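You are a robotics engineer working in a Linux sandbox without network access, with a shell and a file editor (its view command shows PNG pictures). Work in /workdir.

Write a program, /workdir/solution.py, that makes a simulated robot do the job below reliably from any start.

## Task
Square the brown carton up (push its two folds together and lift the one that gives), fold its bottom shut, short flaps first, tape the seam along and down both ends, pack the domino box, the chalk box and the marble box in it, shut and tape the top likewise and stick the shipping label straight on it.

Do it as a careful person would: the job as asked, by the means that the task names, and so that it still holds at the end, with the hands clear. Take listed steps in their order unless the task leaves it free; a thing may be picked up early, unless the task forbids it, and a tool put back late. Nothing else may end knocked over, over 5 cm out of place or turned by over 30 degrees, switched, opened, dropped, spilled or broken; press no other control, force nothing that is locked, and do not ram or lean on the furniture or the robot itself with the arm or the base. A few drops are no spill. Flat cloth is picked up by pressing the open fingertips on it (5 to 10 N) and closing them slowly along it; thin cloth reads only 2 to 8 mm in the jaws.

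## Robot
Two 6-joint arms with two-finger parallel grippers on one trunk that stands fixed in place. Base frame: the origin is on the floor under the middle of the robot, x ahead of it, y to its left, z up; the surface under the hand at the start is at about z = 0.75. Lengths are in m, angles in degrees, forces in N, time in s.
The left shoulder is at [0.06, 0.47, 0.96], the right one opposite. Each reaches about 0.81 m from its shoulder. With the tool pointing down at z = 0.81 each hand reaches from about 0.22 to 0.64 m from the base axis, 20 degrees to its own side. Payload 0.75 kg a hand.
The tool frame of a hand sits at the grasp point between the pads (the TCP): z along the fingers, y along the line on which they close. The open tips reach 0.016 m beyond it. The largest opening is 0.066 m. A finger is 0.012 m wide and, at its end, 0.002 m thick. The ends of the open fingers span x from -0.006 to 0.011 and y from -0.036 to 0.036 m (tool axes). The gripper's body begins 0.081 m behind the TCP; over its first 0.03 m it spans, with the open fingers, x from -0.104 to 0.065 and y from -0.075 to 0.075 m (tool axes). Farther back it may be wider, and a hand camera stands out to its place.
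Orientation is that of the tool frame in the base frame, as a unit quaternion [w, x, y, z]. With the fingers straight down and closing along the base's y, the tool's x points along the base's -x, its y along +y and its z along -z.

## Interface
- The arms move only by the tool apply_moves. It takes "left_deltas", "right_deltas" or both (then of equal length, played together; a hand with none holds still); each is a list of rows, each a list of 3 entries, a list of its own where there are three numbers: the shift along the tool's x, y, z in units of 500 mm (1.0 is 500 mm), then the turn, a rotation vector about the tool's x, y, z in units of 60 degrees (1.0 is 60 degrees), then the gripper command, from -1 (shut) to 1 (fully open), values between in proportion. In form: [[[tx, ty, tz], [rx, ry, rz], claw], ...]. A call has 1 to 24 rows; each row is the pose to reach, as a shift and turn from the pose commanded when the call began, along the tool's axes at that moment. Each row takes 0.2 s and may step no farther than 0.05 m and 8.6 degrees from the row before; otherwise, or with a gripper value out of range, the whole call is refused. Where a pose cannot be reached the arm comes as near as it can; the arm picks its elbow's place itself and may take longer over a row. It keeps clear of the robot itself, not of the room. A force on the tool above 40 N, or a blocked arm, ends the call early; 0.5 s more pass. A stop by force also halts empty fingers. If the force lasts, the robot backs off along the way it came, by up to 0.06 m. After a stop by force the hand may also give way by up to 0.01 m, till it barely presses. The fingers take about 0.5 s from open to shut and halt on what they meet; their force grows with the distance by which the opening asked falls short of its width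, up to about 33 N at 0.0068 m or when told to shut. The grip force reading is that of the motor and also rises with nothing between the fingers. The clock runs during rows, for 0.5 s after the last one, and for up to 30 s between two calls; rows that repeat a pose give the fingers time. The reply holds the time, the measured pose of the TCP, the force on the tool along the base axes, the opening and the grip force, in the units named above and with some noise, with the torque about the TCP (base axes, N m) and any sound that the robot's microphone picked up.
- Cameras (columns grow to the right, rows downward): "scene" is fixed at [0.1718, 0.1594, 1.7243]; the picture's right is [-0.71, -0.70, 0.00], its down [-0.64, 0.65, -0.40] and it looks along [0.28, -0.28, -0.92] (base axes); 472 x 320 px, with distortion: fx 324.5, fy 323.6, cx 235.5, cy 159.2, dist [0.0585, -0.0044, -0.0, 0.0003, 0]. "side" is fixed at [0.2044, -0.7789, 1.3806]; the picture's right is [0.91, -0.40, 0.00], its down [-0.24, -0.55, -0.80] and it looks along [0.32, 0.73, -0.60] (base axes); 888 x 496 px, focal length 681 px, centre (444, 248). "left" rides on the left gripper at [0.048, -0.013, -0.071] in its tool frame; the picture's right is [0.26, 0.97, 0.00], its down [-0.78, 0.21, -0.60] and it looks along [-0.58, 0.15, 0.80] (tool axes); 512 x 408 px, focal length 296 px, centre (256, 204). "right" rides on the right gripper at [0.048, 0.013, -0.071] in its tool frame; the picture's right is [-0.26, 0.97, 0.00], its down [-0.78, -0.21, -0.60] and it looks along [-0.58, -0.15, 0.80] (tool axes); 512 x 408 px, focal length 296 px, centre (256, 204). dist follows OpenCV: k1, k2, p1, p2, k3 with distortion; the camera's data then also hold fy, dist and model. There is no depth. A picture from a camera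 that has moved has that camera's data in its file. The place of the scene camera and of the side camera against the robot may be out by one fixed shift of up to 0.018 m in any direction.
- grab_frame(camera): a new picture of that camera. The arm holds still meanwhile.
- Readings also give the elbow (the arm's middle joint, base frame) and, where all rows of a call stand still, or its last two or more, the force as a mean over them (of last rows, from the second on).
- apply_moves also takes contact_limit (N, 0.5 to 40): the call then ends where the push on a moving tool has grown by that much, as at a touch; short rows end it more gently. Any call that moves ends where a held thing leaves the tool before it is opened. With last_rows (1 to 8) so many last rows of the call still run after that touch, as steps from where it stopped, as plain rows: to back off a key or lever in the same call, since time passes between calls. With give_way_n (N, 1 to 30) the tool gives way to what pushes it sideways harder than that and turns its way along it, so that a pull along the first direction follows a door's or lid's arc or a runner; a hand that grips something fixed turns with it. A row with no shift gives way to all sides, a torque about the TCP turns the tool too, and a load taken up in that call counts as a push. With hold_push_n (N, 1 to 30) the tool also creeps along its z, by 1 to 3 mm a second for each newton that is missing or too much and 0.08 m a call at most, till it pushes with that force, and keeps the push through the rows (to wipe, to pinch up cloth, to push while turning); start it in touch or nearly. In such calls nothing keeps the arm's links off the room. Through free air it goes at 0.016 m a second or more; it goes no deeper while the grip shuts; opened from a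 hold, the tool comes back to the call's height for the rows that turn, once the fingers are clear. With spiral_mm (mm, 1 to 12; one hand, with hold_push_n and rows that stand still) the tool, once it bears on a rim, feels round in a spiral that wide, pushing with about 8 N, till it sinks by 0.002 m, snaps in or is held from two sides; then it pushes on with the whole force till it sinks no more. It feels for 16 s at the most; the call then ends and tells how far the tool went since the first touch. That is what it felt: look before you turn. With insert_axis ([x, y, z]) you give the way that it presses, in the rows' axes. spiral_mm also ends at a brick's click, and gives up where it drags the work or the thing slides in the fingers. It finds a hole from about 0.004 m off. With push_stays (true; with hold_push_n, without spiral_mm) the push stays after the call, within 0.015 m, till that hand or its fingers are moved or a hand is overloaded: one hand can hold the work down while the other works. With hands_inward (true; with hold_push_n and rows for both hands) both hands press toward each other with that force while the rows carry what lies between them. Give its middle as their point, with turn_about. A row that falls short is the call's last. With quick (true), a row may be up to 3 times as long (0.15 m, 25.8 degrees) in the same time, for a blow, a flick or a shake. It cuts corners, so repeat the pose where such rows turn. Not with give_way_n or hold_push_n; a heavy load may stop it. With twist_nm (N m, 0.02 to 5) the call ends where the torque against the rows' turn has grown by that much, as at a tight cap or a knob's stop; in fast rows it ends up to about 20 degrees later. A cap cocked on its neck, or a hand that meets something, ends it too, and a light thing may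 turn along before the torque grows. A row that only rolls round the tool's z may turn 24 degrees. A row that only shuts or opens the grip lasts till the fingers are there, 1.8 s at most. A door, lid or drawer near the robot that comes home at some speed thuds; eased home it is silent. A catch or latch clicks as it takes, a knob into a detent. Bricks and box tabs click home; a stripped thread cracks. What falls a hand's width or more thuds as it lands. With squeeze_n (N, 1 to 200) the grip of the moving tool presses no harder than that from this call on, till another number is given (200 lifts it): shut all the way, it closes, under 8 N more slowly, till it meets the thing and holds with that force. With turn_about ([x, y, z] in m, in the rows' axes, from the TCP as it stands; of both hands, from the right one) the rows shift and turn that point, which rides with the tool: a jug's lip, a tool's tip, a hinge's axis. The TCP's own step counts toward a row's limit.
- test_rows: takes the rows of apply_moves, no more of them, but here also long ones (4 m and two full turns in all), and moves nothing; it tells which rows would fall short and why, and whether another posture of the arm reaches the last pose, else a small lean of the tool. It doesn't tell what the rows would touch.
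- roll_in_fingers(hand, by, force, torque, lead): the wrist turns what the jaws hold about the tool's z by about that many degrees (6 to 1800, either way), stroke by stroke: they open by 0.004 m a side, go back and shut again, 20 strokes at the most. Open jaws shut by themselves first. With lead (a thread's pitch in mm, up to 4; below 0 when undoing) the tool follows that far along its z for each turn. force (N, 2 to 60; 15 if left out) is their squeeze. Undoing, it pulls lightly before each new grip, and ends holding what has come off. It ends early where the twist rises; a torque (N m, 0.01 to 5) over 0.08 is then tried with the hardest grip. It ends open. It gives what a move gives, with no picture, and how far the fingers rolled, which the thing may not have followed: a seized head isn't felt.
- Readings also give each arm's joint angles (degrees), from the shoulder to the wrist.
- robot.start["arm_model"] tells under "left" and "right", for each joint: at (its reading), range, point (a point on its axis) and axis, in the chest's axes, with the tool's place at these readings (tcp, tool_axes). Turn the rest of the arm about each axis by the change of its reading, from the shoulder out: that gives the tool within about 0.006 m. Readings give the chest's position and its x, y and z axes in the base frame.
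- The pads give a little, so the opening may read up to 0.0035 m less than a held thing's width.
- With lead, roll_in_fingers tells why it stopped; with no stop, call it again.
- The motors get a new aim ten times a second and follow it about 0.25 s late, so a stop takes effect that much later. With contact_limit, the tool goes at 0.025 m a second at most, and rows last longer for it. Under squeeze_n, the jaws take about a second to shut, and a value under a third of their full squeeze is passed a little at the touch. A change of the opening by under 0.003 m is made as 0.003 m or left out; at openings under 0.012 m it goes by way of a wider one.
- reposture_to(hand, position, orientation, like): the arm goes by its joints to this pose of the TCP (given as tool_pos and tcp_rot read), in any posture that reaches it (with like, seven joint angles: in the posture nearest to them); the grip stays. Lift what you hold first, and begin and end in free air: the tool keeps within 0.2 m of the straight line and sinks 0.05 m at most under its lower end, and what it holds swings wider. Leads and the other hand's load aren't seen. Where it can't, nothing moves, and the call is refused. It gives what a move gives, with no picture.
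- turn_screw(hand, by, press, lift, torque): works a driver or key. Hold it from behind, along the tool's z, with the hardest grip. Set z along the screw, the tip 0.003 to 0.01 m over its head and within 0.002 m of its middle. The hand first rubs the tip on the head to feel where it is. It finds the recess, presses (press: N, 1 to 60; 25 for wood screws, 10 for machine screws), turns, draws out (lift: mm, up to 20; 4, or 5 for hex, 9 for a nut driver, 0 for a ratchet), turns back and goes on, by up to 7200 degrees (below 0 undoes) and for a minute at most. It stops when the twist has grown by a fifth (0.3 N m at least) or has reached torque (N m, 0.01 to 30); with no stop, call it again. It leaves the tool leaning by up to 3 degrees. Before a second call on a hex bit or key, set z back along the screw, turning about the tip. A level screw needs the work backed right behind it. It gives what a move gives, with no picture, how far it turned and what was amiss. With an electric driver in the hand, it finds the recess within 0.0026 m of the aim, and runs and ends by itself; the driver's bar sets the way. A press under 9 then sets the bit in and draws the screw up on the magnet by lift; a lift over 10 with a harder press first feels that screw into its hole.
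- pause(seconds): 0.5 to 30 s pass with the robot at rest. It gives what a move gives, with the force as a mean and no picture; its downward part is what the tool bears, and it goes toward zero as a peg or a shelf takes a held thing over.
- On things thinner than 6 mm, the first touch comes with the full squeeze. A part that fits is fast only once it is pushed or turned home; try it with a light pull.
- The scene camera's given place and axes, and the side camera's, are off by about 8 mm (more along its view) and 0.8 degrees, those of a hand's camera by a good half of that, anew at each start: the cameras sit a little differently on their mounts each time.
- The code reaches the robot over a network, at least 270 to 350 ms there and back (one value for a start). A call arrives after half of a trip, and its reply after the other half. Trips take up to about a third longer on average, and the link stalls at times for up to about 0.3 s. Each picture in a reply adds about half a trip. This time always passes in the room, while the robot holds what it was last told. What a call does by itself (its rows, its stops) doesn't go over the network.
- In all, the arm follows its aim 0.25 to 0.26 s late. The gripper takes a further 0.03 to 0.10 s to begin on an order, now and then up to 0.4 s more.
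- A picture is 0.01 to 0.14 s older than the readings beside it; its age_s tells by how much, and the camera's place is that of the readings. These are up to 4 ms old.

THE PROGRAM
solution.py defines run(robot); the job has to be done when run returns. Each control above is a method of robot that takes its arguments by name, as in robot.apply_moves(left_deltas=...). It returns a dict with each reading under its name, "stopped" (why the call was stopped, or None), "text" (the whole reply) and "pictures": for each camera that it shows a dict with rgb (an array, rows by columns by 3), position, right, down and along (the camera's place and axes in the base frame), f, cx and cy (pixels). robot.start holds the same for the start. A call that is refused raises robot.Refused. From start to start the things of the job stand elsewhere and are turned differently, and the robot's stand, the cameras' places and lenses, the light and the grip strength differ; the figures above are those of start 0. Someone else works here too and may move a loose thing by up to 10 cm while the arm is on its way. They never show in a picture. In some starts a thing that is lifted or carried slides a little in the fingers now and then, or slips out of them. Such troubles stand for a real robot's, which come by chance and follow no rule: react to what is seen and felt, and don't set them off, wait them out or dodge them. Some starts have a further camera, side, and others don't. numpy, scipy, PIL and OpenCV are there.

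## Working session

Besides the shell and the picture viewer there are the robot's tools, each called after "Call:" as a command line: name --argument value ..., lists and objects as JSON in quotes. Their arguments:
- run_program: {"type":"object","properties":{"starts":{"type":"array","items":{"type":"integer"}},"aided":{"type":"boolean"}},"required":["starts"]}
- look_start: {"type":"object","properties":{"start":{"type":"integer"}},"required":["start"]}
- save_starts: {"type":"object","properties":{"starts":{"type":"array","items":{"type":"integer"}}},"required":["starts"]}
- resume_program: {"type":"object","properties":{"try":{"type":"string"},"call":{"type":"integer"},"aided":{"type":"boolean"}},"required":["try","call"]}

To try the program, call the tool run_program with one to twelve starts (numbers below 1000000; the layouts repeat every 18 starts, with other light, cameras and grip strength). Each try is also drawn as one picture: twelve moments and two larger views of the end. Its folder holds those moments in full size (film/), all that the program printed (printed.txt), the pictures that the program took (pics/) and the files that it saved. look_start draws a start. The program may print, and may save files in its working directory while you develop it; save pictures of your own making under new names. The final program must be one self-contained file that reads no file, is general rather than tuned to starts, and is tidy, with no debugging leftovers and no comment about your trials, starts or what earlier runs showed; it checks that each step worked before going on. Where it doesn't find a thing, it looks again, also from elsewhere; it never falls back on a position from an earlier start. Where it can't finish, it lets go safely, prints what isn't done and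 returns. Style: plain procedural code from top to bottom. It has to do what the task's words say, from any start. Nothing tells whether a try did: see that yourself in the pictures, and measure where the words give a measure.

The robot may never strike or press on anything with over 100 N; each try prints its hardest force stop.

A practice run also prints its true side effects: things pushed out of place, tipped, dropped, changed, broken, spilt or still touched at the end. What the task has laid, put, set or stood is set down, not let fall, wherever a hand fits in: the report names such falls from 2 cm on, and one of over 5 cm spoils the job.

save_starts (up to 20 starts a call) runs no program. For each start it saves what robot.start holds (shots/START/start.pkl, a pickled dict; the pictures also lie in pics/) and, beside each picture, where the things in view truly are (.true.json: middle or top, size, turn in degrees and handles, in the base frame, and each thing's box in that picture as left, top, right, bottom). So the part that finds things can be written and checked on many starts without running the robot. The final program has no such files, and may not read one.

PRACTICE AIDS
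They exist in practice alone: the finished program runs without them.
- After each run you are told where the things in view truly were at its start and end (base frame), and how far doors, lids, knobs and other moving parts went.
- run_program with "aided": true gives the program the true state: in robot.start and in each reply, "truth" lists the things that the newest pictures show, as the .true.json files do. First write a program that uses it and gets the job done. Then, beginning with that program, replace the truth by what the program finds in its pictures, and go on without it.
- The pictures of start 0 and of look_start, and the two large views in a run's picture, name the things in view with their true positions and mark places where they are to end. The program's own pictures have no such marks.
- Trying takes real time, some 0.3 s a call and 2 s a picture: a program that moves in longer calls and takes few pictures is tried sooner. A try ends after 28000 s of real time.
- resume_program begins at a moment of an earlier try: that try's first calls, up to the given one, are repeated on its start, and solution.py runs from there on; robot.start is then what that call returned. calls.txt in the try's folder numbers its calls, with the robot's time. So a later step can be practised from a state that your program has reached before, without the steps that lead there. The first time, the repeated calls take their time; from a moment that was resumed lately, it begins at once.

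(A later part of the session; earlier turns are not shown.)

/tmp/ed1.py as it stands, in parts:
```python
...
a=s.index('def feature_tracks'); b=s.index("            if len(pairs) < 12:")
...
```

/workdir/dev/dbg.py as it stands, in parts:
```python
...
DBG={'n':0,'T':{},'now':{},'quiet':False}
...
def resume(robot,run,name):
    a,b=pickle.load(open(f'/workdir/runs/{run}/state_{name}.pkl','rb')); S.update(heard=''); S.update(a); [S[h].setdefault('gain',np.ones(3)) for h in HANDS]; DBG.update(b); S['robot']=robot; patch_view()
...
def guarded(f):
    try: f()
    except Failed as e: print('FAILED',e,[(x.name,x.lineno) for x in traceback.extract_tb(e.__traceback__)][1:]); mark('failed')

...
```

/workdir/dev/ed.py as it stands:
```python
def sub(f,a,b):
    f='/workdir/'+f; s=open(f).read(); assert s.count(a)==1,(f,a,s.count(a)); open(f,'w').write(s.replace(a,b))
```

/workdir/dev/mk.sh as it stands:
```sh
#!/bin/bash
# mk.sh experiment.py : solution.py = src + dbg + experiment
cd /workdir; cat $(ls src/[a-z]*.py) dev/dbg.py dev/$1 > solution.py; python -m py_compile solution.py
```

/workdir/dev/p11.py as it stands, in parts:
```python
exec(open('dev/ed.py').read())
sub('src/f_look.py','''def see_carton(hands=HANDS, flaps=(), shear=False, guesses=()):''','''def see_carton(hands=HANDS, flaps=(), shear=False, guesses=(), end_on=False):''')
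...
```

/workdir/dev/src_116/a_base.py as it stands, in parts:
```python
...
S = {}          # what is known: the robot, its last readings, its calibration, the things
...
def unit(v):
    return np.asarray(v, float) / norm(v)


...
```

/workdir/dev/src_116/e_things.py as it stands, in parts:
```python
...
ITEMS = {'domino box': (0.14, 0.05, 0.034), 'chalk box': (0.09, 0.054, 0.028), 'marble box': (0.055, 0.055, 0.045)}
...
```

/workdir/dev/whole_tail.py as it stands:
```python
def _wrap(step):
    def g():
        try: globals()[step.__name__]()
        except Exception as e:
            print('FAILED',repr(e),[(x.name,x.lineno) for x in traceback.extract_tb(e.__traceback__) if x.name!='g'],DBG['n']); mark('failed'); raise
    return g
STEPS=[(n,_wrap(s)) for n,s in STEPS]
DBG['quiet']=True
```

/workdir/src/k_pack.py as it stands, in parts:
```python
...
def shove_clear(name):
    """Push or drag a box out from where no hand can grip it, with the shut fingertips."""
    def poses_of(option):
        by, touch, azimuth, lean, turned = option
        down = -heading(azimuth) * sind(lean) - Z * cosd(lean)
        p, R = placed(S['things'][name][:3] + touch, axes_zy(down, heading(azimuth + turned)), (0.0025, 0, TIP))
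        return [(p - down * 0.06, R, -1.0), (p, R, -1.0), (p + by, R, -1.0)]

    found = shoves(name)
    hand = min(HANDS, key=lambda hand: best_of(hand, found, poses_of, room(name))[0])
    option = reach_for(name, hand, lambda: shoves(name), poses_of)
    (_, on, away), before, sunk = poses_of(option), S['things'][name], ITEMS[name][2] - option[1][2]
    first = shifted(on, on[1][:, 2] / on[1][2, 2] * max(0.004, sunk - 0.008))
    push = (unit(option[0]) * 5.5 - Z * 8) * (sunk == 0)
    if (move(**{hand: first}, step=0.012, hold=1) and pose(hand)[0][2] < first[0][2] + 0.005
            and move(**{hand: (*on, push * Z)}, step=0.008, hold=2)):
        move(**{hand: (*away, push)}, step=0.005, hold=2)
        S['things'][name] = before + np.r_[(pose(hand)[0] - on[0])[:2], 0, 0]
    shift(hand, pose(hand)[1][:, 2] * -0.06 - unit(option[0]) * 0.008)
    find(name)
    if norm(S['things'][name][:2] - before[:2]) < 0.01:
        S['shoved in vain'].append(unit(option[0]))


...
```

```bash
cd /workdir; grep -n "failed" runs/113_start74/marks.txt; cat dev/all.txt; (time python dev/dry.py e78.py $(cat dev/all.txt | tr ' ' '\n' | head -9)) > /tmp/d1.txt 2>&1 &
cd /workdir; (python dev/dry.py e78.py $(cat dev/all.txt | tr ' ' '\n' | tail -n +10)) > /tmp/d2.txt 2>&1; wait; cat /tmp/d1.txt /tmp/d2.txt | grep -v "drags 0" | cut -c1-220
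```

```text
12:failed 394 t 846 cpu 77
101_start54:survey1
101_start55:survey1
101_start56:survey1
101_start57:survey1
098_start40:survey1
101_start59:survey1
101_start60:survey1
098_start43:survey1
101_start44:survey1
101_start45:survey1
101_start46:survey1
101_start47:survey1
097_start30:survey1
101_start49:survey1
097_start14:survey1
097_start15:survey1
097_start16:survey1
101_start53:survey1
101_start54
       left domino box [ 0.3   -0.03   0.749 45.   ] lean 0 camera 1
       right domino box [ 0.363 -0.26   0.756  0.   ] lean 0 camera -1
       left chalk box [  0.285  -0.03    0.749 -90.   ] lean 28 camera 1
       right chalk box [ 0.36 -0.26  0.79  0.  ] lean 0 camera -1
       left marble box [  0.375  -0.01    0.749 -75.   ] lean 28 camera 1
       right marble box [ 0.468 -0.26   0.756  0.   ] lean 22 camera 1
       left domino box [  0.36   -0.04    0.749 -15.   ] lean 28 camera 1
       right domino box [ 0.363 -0.26   0.756  0.   ] lean 0 camera -1
       left chalk box [ 0.3   -0.03   0.749 45.   ] lean 0 camera -1
       right chalk box [ 0.36 -0.26  0.79  0.  ] lean 0 camera -1
   chalk box [ 0.476  0.158  0.755 74.31 ] c 5 ok loops 3 drags 1 cpu 9 {'l:label': (1, 'shove_clear:118')}
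       right marble box [ 0.468 -0.26   0.756  0.   ] lean 22 camera 1
   marble box [  0.439  -0.131   0.75  -48.161] c 12 ok loops 2 drags 1 cpu 14 {}
    ok, robot time 387 cpu 37
101_start55
       left domino box [ 0.3    0.03   0.748 15.   ] lean 0 camera 1
       right domino box [ 0.363 -0.19   0.755  0.   ] lean 0 camera 1
       left chalk box [ 0.285  0.01   0.748 45.   ] lean 0 camera -1
       right chalk box [ 0.36  -0.19   0.789  0.   ] lean 0 camera -1
   chalk box [ 0.335 -0.047  0.749 60.68 ] c 12 ok loops 3 drags 1 cpu 25 {}
       left marble box [0.345 0.06  0.748 0.   ] lean 28 camera -1
       right marble box [ 0.468 -0.19   0.755  0.   ] lean 22 camera 1
       left domino box [ 0.3    0.03   0.748 15.   ] lean 0 camera -1
       right domino box [ 0.363 -0.19   0.755  0.   ] lean 0 camera 1
   domino box [ 0.257 -0.075  0.749 70.975] c 11 ok loops 3 drags 1 cpu 16 {}
       left chalk box [0.3   0.02  0.748 0.   ] lean 28 camera -1
       right chalk box [ 0.36  -0.19   0.789  0.   ] lean 0 camera -1
       right marble box [ 0.468 -0.19   0.755  0.   ] lean 27 camera -1
   marble box [ 0.46  -0.048  0.749 38.296] c 25 ok loops 2 drags 1 cpu 12 {}
    ok, robot time 418 cpu 73
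101_start56
       right domino box [ 0.363 -0.26   0.759  0.   ] lean 0 camera -1
   domino box [ 0.355  0.087  0.759 97.61 ] c 3 ok loops 2 drags 1 cpu 8 {}
       right chalk box [ 0.36  -0.26   0.793  0.   ] lean 0 camera -1
   chalk box [ 0.497 -0.123  0.753 16.958] c 20 ok loops 2 drags 1 cpu 10 {'lim': (4, 'shove_clear:117')}
       left marble box [  0.36   -0.01    0.752 -75.   ] lean 14 camera -1
       right marble box [ 0.468 -0.26   0.759  0.   ] lean 22 camera 1
       left domino box [  0.36   -0.04    0.752 -15.   ] lean 14 camera -1
       right domino box [ 0.363 -0.26   0.759  0.   ] lean 0 camera -1
   domino box [ 0.466 -0.007  0.753 55.573] c 18 ok loops 3 drags 1 cpu 7 {}
       left chalk box [ 0.375 -0.03   0.752  0.   ] lean 14 camera 1
       right chalk box [ 0.36  -0.26   0.793  0.   ] lean 0 camera -1
   chalk box [ 0.459  0.061  0.759 74.083] c 16 ok loops 3 drags 1 cpu 10 {'lim': (5, 'shove_clear:117')}
       right marble box [ 0.468 -0.26   0.759  0.   ] lean 22 camera 1
   marble box [ 0.365 -0.117  0.753 57.576] c 27 ok loops 2 drags 1 cpu 16 {}
    ok, robot time 386 cpu 55
101_start57
       left domino box [ 0.33 -0.01  0.75 75.  ] lean 0 camera -1
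       right domino box [ 0.363 -0.25   0.757  0.   ] lean 0 camera -1
       right chalk box [ 0.36  -0.25   0.791  0.   ] lean 8 camera 1
   chalk box [ 0.497 -0.123  0.751 16.958] c 10 ok loops 2 drags 1 cpu 11 {'lim': (4, 'shove_clear:117')}
       left marble box [  0.36  -0.01   0.75 -45.  ] lean 14 camera -1
       right marble box [ 0.468 -0.25   0.757  0.   ] lean 22 camera 1
       right domino box [ 0.363 -0.25   0.757  0.   ] lean 0 camera -1
   domino box [ 0.337 -0.108  0.751 -8.256] c 29 ok loops 2 drags 1 cpu 12 {}
       left chalk box [ 0.33 -0.01  0.75 75.  ] lean 0 camera -1
       right chalk box [ 0.36  -0.25   0.791  0.   ] lean 0 camera -1
       right marble box [ 0.468 -0.25   0.757  0.   ] lean 27 camera -1
   marble box [ 0.365 -0.117  0.751 57.576] c 17 ok loops 2 drags 1 cpu 17 {}
    ok, robot time 360 cpu 54
098_start40
       left domino box [  0.36   -0.04    0.751 -15.   ] lean 14 camera -1
       right domino box [ 0.363 -0.26   0.758  0.   ] lean 0 camera -1
       right chalk box [ 0.36  -0.26   0.792  0.   ] lean 8 camera 1
   chalk box [ 0.497 -0.123  0.752 16.958] c 20 ok loops 2 drags 1 cpu 9 {'lim': (4, 'shove_clear:117')}
       left marble box [ 0.375 -0.03   0.751  0.   ] lean 14 camera 1
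       right marble box [ 0.468 -0.26   0.758  0.   ] lean 22 camera 1
       left domino box [ 0.36  -0.02   0.751  0.   ] lean 0 camera 1
       right domino box [ 0.363 -0.26   0.758  0.   ] lean 0 camera -1
   domino box [ 0.466 -0.007  0.752 55.573] c 5 ok loops 3 drags 1 cpu 8 {}
       left chalk box [  0.33   -0.03    0.751 -15.   ] lean 0 camera 1
       right chalk box [ 0.36  -0.26   0.792  0.   ] lean 0 camera -1
   chalk box [ 0.548  0.079  0.758 82.741] c 22 ok loops 3 drags 1 cpu 8 {}
       right marble box [ 0.468 -0.26   0.758  0.   ] lean 22 camera 1
   marble box [ 0.365 -0.117  0.752 57.576] c 27 ok loops 2 drags 1 cpu 17 {}
    ok, robot time 397 cpu 52
101_start59
       left domino box [ 0.39  -0.05   0.752  0.   ] lean 28 camera -1
       right domino box [ 0.383 -0.26   0.759  0.   ] lean 0 camera -1
       right chalk box [ 0.38  -0.26   0.793  0.   ] lean 0 camera -1
   chalk box [ 0.497 -0.123  0.753 16.958] c 20 ok loops 2 drags 1 cpu 12 {'lim': (4, 'shove_clear:117')}
       right marble box [ 0.489 -0.26   0.759  0.   ] lean 22 camera 1
   marble box [ 0.571  0.093  0.759 36.725] c 4 ok loops 2 drags 1 cpu 10 {}
       right domino box [ 0.383 -0.26   0.759  0.   ] lean 0 camera -1
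       left chalk box [ 0.39   0.01   0.758 15.   ] lean 14 camera -1
       right chalk box [ 0.38  -0.26   0.793  0.   ] lean 8 camera 1
   chalk box [  0.577   0.021   0.759 118.868] c 18 ok loops 3 drags 1 cpu 14 {}
       right marble box [ 0.489 -0.26   0.759  0.   ] lean 22 camera 1
   marble box [  0.439  -0.131   0.753 -48.161] c 12 ok loops 2 drags 1 cpu 15 {}
    ok, robot time 338 cpu 58
101_start60
       left domino box [  0.285  -0.03    0.75  -90.   ] lean 0 camera 1
       right domino box [ 0.363 -0.25   0.757  0.   ] lean 0 camera -1
       right chalk box [ 0.36  -0.25   0.791  0.   ] lean 0 camera -1
   chalk box [ 0.497 -0.123  0.751 16.958] c 10 ok loops 2 drags 1 cpu 13 {'lim': (4, 'shove_clear:117')}
       left marble box [0.285 0.01  0.75  0.   ] lean 0 camera -1
       right marble box [ 0.468 -0.25   0.757  0.   ] lean 27 camera -1
       right domino box [ 0.363 -0.25   0.757  0.   ] lean 0 camera -1
   domino box [ 0.337 -0.108  0.751 -8.256] c 29 ok loops 2 drags 1 cpu 14 {}
       left chalk box [ 0.3  -0.03  0.75 45.  ] lean 0 camera -1
       right chalk box [ 0.36  -0.25   0.791  0.   ] lean 0 camera -1
       right marble box [ 0.468 -0.25   0.757  0.   ] lean 27 camera -1
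   marble box [ 0.365 -0.117  0.751 57.576] c 17 ok loops 2 drags 1 cpu 19 {}
    ok, robot time 349 cpu 61
098_start43
       left domino box [  0.345  -0.01    0.751 -30.   ] lean 0 camera 1
       right domino box [ 0.363 -0.26   0.758  0.   ] lean 0 camera -1
   domino box [ 0.383  0.116  0.757 98.772] c 5 ok loops 3 drags 1 cpu 11 {}
       right chalk box [ 0.36  -0.26   0.792  0.   ] lean 8 camera 1
   chalk box [ 0.497 -0.123  0.752 16.958] c 20 ok loops 2 drags 1 cpu 10 {'lim': (4, 'shove_clear:117')}
       left marble box [  0.36   -0.01    0.751 -45.   ] lean 14 camera -1
       right marble box [ 0.468 -0.26   0.758  0.   ] lean 22 camera 1
       right domino box [ 0.363 -0.26   0.758  0.   ] lean 0 camera -1
   domino box [ 0.466 -0.007  0.752 55.573] c 27 ok loops 2 drags 1 cpu 5 {}
       left chalk box [ 0.33  -0.01   0.751 75.   ] lean 0 camera -1
       right chalk box [ 0.36  -0.26   0.792  0.   ] lean 0 camera -1
   chalk box [ 0.488  0.092  0.757 75.757] c 17 ok loops 3 drags 1 cpu 13 {}
       right marble box [ 0.468 -0.26   0.758  0.   ] lean 27 camera -1
   marble box [ 0.365 -0.117  0.752 57.576] c 27 ok loops 2 drags 1 cpu 18 {}
    ok, robot time 381 cpu 62
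101_start44
       left domino box [ 0.33 -0.01  0.75 75.  ] lean 0 camera -1
       right domino box [ 0.363 -0.23   0.757  0.   ] lean 0 camera -1
   domino box [ 0.4    0.205  0.757 99.411] c 5 ok loops 3 drags 1 cpu 14 {}
       right chalk box [ 0.36  -0.23   0.791  0.   ] lean 8 camera 1
   chalk box [ 0.391 -0.093  0.751  8.837] c 25 ok loops 2 drags 1 cpu 14 {}
       left marble box [  0.42   0.03   0.75 -30.  ] lean 28 camera 1
       right marble box [ 0.468 -0.23   0.757  0.   ] lean 27 camera -1
       right domino box [ 0.363 -0.23   0.757  0.   ] lean 0 camera -1
   domino box [ 0.337 -0.108  0.751 -8.256] c 9 ok loops 2 drags 1 cpu 16 {}
       left chalk box [ 0.33 -0.01  0.75 75.  ] lean 0 camera -1
       right chalk box [ 0.36  -0.23   0.791  0.   ] lean 0 camera -1
       right marble box [ 0.468 -0.23   0.757  0.   ] lean 27 camera -1
   marble box [ 0.417 -0.085  0.751 54.716] c 28 ok loops 2 drags 1 cpu 16 {}
    ok, robot time 370 cpu 73

real	8m50.354s
user	8m44.422s
sys	0m0.172s
101_start45
       right domino box [ 0.363 -0.26   0.758  0.   ] lean 0 camera -1
   domino box [ 0.283  0.114  0.758 98.68 ] c 4 ok loops 2 drags 1 cpu 6 {}
       right chalk box [ 0.36  -0.26   0.792  0.   ] lean 0 camera -1
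   chalk box [ 0.497 -0.123  0.752 16.958] c 20 ok loops 2 drags 1 cpu 8 {'lim': (4, 'shove_clear:117'), 'l:label': (4, 'shove_clear:120')}
       left marble box [  0.36   -0.01    0.751 -45.   ] lean 14 camera -1
       right marble box [ 0.468 -0.26   0.758  0.   ] lean 22 camera 1
       right domino box [ 0.363 -0.26   0.758  0.   ] lean 0 camera -1
       left chalk box [ 0.3   -0.05   0.751 15.   ] lean 0 camera -1
       right chalk box [ 0.36  -0.26   0.792  0.   ] lean 0 camera -1
   chalk box [ 0.407  0.111  0.758 96.465] c 8 ok loops 3 drags 1 cpu 11 {}
       right marble box [ 0.468 -0.26   0.758  0.   ] lean 22 camera 1
   marble box [ 0.365 -0.117  0.752 57.576] c 27 ok loops 2 drags 1 cpu 16 {}
    ok, robot time 337 cpu 45
101_start46
       left domino box [ 0.345 -0.01   0.753 75.   ] lean 0 camera 1
       right domino box [ 0.365 -0.26   0.76   0.   ] lean 0 camera -1
       right chalk box [ 0.362 -0.26   0.794  0.   ] lean 8 camera 1
   chalk box [ 0.497 -0.123  0.754 16.958] c 20 ok loops 2 drags 1 cpu 8 {'lim': (4, 'shove_clear:117')}
       left marble box [  0.36   -0.01    0.753 -45.   ] lean 14 camera -1
       right marble box [ 0.47 -0.26  0.76  0.  ] lean 22 camera 1
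       left domino box [  0.33   -0.04    0.753 -90.   ] lean 14 camera -1
       right domino box [ 0.365 -0.26   0.76   0.   ] lean 0 camera -1
       left chalk box [  0.36   -0.05    0.753 -15.   ] lean 28 camera -1
       right chalk box [ 0.362 -0.26   0.794  0.   ] lean 0 camera -1
       right marble box [ 0.47 -0.26  0.76  0.  ] lean 27 camera -1
   marble box [  0.439  -0.131   0.754 -48.161] c 12 ok loops 2 drags 1 cpu 14 {}
    ok, robot time 356 cpu 37
101_start47
       right domino box [ 0.363 -0.26   0.757  0.   ] lean 0 camera -1
   domino box [ 0.409  0.044  0.756 98.009] c 4 ok loops 2 drags 1 cpu 10 {}
       right chalk box [ 0.36  -0.26   0.791  0.   ] lean 0 camera -1
   chalk box [ 0.497 -0.123  0.751 16.958] c 20 ok loops 2 drags 1 cpu 9 {'lim': (4, 'shove_clear:117')}
       left marble box [  0.36  -0.05   0.75 -15.  ] lean 14 camera -1
       right marble box [ 0.468 -0.26   0.757  0.   ] lean 22 camera 1
       right domino box [ 0.363 -0.26   0.757  0.   ] lean 0 camera -1
       right chalk box [ 0.36  -0.26   0.791  0.   ] lean 0 camera -1
   chalk box [ 0.513  0.019  0.758 74.352] c 17 ok loops 2 drags 1 cpu 5 {}
       right marble box [ 0.468 -0.26   0.757  0.   ] lean 22 camera 1
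   marble box [ 0.365 -0.117  0.751 57.576] c 27 ok loops 2 drags 1 cpu 17 {}
    ok, robot time 306 cpu 46
097_start30
       left domino box [  0.33   -0.06    0.749 -90.   ] lean 14 camera -1
       right domino box [ 0.363 -0.26   0.756  0.   ] lean 0 camera -1
       right chalk box [ 0.36 -0.26  0.79  0.  ] lean 8 camera 1
   chalk box [ 0.497 -0.123  0.75  16.958] c 20 ok loops 2 drags 1 cpu 9 {'lim': (4, 'shove_clear:117')}
       left marble box [  0.345  -0.01    0.749 -30.   ] lean 0 camera -1
       right marble box [ 0.468 -0.26   0.756  0.   ] lean 22 camera 1
       right domino box [ 0.363 -0.26   0.756  0.   ] lean 0 camera -1
   domino box [ 0.466 -0.007  0.75  55.573] c 9 ok loops 2 drags 1 cpu 4 {}
       left chalk box [ 0.36  -0.02   0.749  0.   ] lean 0 camera 1
       right chalk box [ 0.36 -0.26  0.79  0.  ] lean 0 camera -1
   chalk box [ 0.52   0.079  0.756 83.047] c 23 ok loops 3 drags 1 cpu 8 {}
       right marble box [ 0.468 -0.26   0.756  0.   ] lean 22 camera 1
   marble box [ 0.365 -0.117  0.75  57.576] c 27 ok loops 2 drags 1 cpu 14 {}
    ok, robot time 370 cpu 44
101_start49
       right domino box [ 0.363 -0.26   0.758  0.   ] lean 0 camera -1
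   domino box [  0.345   0.042   0.758 100.551] c 6 ok loops 2 drags 1 cpu 13 {}
       right chalk box [ 0.36  -0.26   0.792  0.   ] lean 8 camera 1
       left marble box [  0.36   -0.05    0.751 -15.   ] lean 28 camera -1
       right marble box [ 0.468 -0.26   0.758  0.   ] lean 22 camera 1
       left domino box [ 0.33  -0.04   0.751  0.   ] lean 28 camera -1
       right domino box [ 0.363 -0.26   0.758  0.   ] lean 0 camera -1
       right chalk box [ 0.36  -0.26   0.792  0.   ] lean 0 camera -1
   chalk box [ 0.451  0.021  0.758 76.8  ] c 18 ok loops 2 drags 1 cpu 7 {}
       right marble box [ 0.468 -0.26   0.758  0.   ] lean 22 camera 1
   marble box [ 0.365 -0.117  0.752 57.576] c 27 ok loops 2 drags 1 cpu 16 {}
    ok, robot time 319 cpu 51
097_start14
       left domino box [ 0.285 -0.03   0.748  0.   ] lean 0 camera -1
       right domino box [ 0.363 -0.26   0.755  0.   ] lean 0 camera -1
       right chalk box [ 0.36  -0.26   0.789  0.   ] lean 8 camera 1
   chalk box [ 0.497 -0.123  0.749 16.958] c 20 ok loops 2 drags 1 cpu 9 {'lim': (4, 'shove_clear:117'), 'l:label': (0, 'shove_clear:120')}
       left marble box [  0.36   -0.01    0.748 -45.   ] lean 14 camera -1
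       right marble box [ 0.468 -0.26   0.755  0.   ] lean 22 camera 1
       right domino box [ 0.363 -0.26   0.755  0.   ] lean 0 camera -1
       right chalk box [ 0.36  -0.26   0.789  0.   ] lean 0 camera -1
   chalk box [  0.483   0.093   0.755 101.768] c 10 ok loops 2 drags 1 cpu 12 {}
       right marble box [ 0.468 -0.26   0.755  0.   ] lean 27 camera -1
   marble box [ 0.365 -0.117  0.749 57.576] c 27 ok loops 2 drags 1 cpu 18 {}
    ok, robot time 333 cpu 50
097_start15
       left domino box [ 0.3   -0.03   0.748 45.   ] lean 0 camera 1
       right domino box [ 0.363 -0.26   0.755  0.   ] lean 0 camera -1
   domino box [ 0.33   0.179  0.755 98.205] c 4 ok loops 3 drags 1 cpu 12 {}
       right chalk box [ 0.36  -0.26   0.789  0.   ] lean 8 camera 1
   chalk box [ 0.497 -0.123  0.749 16.958] c 20 ok loops 2 drags 1 cpu 10 {'lim': (4, 'shove_clear:117')}
       left marble box [  0.36   -0.01    0.748 -45.   ] lean 14 camera -1
       right marble box [ 0.468 -0.26   0.755  0.   ] lean 22 camera 1
       right domino box [ 0.363 -0.26   0.755  0.   ] lean 0 camera -1
   domino box [  0.225  -0.109   0.749 -65.714] c 21 ok loops 2 drags 1 cpu 8 {}
       left chalk box [  0.285  -0.03    0.748 -90.   ] lean 28 camera -1
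       right chalk box [ 0.36  -0.26   0.789  0.   ] lean 0 camera -1
       right marble box [ 0.468 -0.26   0.755  0.   ] lean 27 camera -1
   marble box [ 0.365 -0.117  0.749 57.576] c 27 ok loops 2 drags 1 cpu 18 {}
    ok, robot time 378 cpu 57
097_start16
       left domino box [ 0.3   -0.03   0.751 45.   ] lean 0 camera -1
       right domino box [ 0.363 -0.26   0.758  0.   ] lean 0 camera -1
   domino box [ 0.373  0.122  0.758 98.414] c 4 ok loops 3 drags 1 cpu 12 {}
       right chalk box [ 0.36  -0.26   0.792  0.   ] lean 0 camera -1
   chalk box [ 0.497 -0.123  0.752 16.958] c 20 ok loops 2 drags 1 cpu 9 {'lim': (4, 'shove_clear:117')}
       left marble box [  0.36   -0.01    0.751 -45.   ] lean 14 camera -1
       right marble box [ 0.468 -0.26   0.758  0.   ] lean 22 camera 1
       right domino box [ 0.363 -0.26   0.758  0.   ] lean 0 camera -1
   domino box [  0.225  -0.109   0.752 -65.714] c 21 ok loops 2 drags 1 cpu 9 {}
       left chalk box [  0.36   -0.05    0.751 -15.   ] lean 28 camera -1
       right chalk box [ 0.36  -0.26   0.792  0.   ] lean 0 camera -1
       right marble box [ 0.468 -0.26   0.758  0.   ] lean 27 camera -1
   marble box [ 0.365 -0.117  0.752 57.576] c 27 ok loops 2 drags 1 cpu 19 {}
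    ok, robot time 355 cpu 58
101_start53
       right domino box [ 0.363 -0.26   0.756  0.   ] lean 0 camera -1
   domino box [  0.279   0.028   0.755 102.124] c 7 ok loops 2 drags 1 cpu 14 {}
       right chalk box [ 0.36 -0.26  0.79  0.  ] lean 8 camera 1
       left marble box [  0.42   -0.05    0.749 -15.   ] lean 28 camera -1
       right marble box [ 0.468 -0.26   0.756  0.   ] lean 22 camera 1
       right domino box [ 0.363 -0.26   0.756  0.   ] lean 0 camera -1
   domino box [  0.473  -0.078   0.75  -64.492] c 27 ok loops 2 drags 1 cpu 14 {}
       left chalk box [ 0.27   0.02   0.755 30.   ] lean 0 camera -1
       right chalk box [ 0.36 -0.26  0.79  0.  ] lean 0 camera -1
       right marble box [ 0.468 -0.26   0.756  0.   ] lean 22 camera 1
   marble box [ 0.365 -0.117  0.75  57.576] c 27 ok loops 2 drags 1 cpu 16 {}
    ok, robot time 312 cpu 58
```

```bash
cd /workdir; python - <<'E'
exec(open('dev/ed.py').read())
sub('src/k_pack.py',"* -0.06 - unit(option[0]) * 0.008)","* -0.06 - unit(option[0]) * 0.005 * (sunk > 0))")
E
cat dev/full.py > dev/e83.py; cat >> dev/e83.py <<'E'
_rf=reach_for
def reach_for(*a):
    o=_rf(*a); print(a[0],a[1],o if len(o)==5 else ''); return o
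_sh=shoves
def shoves(name): return [o for o in _sh(name) if o[1][1][2]<ITEMS[name][2]]
def part():
    S['shoved in vain']=[]
    for n in ('marble box','chalk box','marble box'):
        try:
            b=DBG['now'].get(n,{}).get('centre'); shove_clear(n); print(b,DBG['now'][n]['centre'],DBG['now'][n]['yaw'],DBG['now'][n]['tilt'])
        except Failed as e: print(e)
def run(robot):
    resume(robot,'116_start81','failed'); DBG['quiet']=True
    guarded(part)
E
bash dev/mk.sh e83.py
```

```text
(no output)
```

Call:
resume_program --try "116_start81" --call 471 --aided true

```text
start 81: the program ran to its end; ended at 1146 s after 48 calls; force stops 0; side effects: none; picture: runs/119_start81/film.png
truly, at the start (base frame, m): brown carton middle [0.416, -0.11, 0.752], turned -106.0 degrees; domino box middle [0.249, 0.155, 0.773], turned -93.0 degrees; brown carton inside top [0.373, -0.097, 0.829], turned -106.0 degrees; chalk box middle [0.339, 0.13, 0.77], turned -86.0 degrees; marble box middle [0.344, 0.24, 0.778], turned -82.0 degrees; shipping label middle [0.464, 0.155, 0.831], turned -90.0 degrees; brown carton left bottom flap middle [0.344, -0.053, 0.758], turned to 0.0 degrees (shut 90.0, open 0.0); brown carton front bottom flap middle [0.33, -0.086, 0.752], turned to 0.1 degrees (shut 90.0, open 0.0); brown carton left wall middle [0.425, -0.076, 0.759], turned to 2.0 degrees (shut 90.0, open 0.0); brown carton back bottom flap middle [0.29, -0.23, 0.761], turned to 0.0 degrees (shut 90.0, open 0.0); brown carton back wall middle [0.375, -0.254, 0.761], turned to 178.0 degrees (shut 90.0, open 0.0); brown carton left top flap middle [0.507, -0.099, 0.759], turned to 0.0 degrees (shut 90.0, open 0.0); label feeder middle [0.49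, 0.155, 0.793], turned -90.0 degrees; brown carton front top flap middle [0.501, -0.134, 0.752], turned to 0.0 degrees (shut 90.0, open 0.0); black packing board middle [0.364, 0.19, 0.753], turned -90.0 degrees; brown carton back top flap middle [0.461, -0.278, 0.762], turned to -0.0 degrees (shut 90.0, open 0.0)
truly, at the end (base frame, m): brown carton middle [0.402, -0.345, 0.802], turned -178.0 degrees; domino box middle [0.363, -0.267, 0.774], turned -178.0 degrees; brown carton inside top [0.399, -0.268, 0.758], turned -178.0 degrees; chalk box middle [0.401, 0.231, 0.77], turned -94.0 degrees; marble box middle [0.281, 0.33, 0.776], turned -91.0 degrees; shipping label middle [0.464, 0.155, 0.831], turned -90.0 degrees; brown carton right top flap middle [0.286, -0.273, 0.887], turned to 1.0 degrees (shut 90.0, open 0.0); brown carton back top flap middle [0.391, -0.174, 0.887], turned to -26.5 degrees (shut 90.0, open 0.0); brown carton front top flap middle [0.403, -0.365, 0.885], turned to -32.3 degrees (shut 90.0, open 0.0); brown carton left top flap middle [0.508, -0.263, 0.887], turned to 0.2 degrees (shut 90.0, open 0.0); brown carton back wall middle [0.392, -0.191, 0.802], turned to 91.6 degrees (shut 90.0, open 0.0); brown carton right wall middle [0.285, -0.273, 0.802], turned to 88.4 degrees (shut 90.0, open 0.0); brown carton left wall middle [0.509, -0.263, 0.802], turned to 88.4 degrees (shut 90.0, open 0.0); brown carton right bottom flap middle [0.323, -0.27, 0.756], turned to 89.9 degrees (shut 90.0, open 0.0); brown carton back bottom flap middle [0.393, -0.23, 0.752], turned to 90.2 degrees (shut 90.0, open 0.0); brown carton front bottom flap middle [0.4, -0.307, 0.752], turned to 90.2 degrees (shut 90.0, open 0.0)
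truly, parts that move: brown carton left bottom flap turns from 90 (shut) to 0 (open) degrees: 0 at the start, 0 to 0 on the way, 0 at the end; brown carton front bottom flap turns from 90 (shut) to 0 (open) degrees: 0.1 at the start, 0.1 to 90.2 on the way, 90.2 at the end; brown carton left wall turns from 90 (shut) to 0 (open) degrees: 2 at the start, 2 to 88.4 on the way, 88.4 at the end; brown carton back bottom flap turns from 90 (shut) to 0 (open) degrees: 0 at the start, 0 to 90.2 on the way, 90.2 at the end; brown carton back wall turns from 90 (shut) to 0 (open) degrees: 178 at the start, 91.6 to 178 on the way, 91.6 at the end; brown carton left top flap turns from 90 (shut) to 0 (open) degrees: 0 at the start, 0 to 0.2 on the way, 0.2 at the end; brown carton front top flap turns from 90 (shut) to 0 (open) degrees: 0 at the start, -32.3 to 0 on the way, -32.3 at the end; brown carton back top flap turns from 90 (shut) to 0 (open) degrees: -0 at the start, -26.5 to -0 on the way, -26.5 at the end
marble box left (array([-0.0142,  0.097 ,  0.    ]), array([ 0.0063, -0.043 ,  0.022 ]), 225, 12, 270)
[0.344, 0.239, 0.778] [0.337, 0.328, 0.776] -75.0 7
chalk box left (array([-0.0099,  0.0975,  0.    ]), array([ 0.0061, -0.0607,  0.016 ]), 180, 28, 180)
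[0.398, 0.142, 0.77] [0.401, 0.231, 0.77] -94.0 0
marble box left (array([-0.0658, -0.0173,  0.    ]), array([0.0421, 0.0111, 0.022 ]), 285, 12, 90)
[0.337, 0.328, 0.776] [0.281, 0.33, 0.776] -91.0 8
```

```bash
cd /workdir; cat dev/full.py dev/whole_tail.py > dev/e56.py; bash dev/mk.sh e56.py; python -m pyflakes solution.py 2>/dev/null | head
```

```text
(no output)
```

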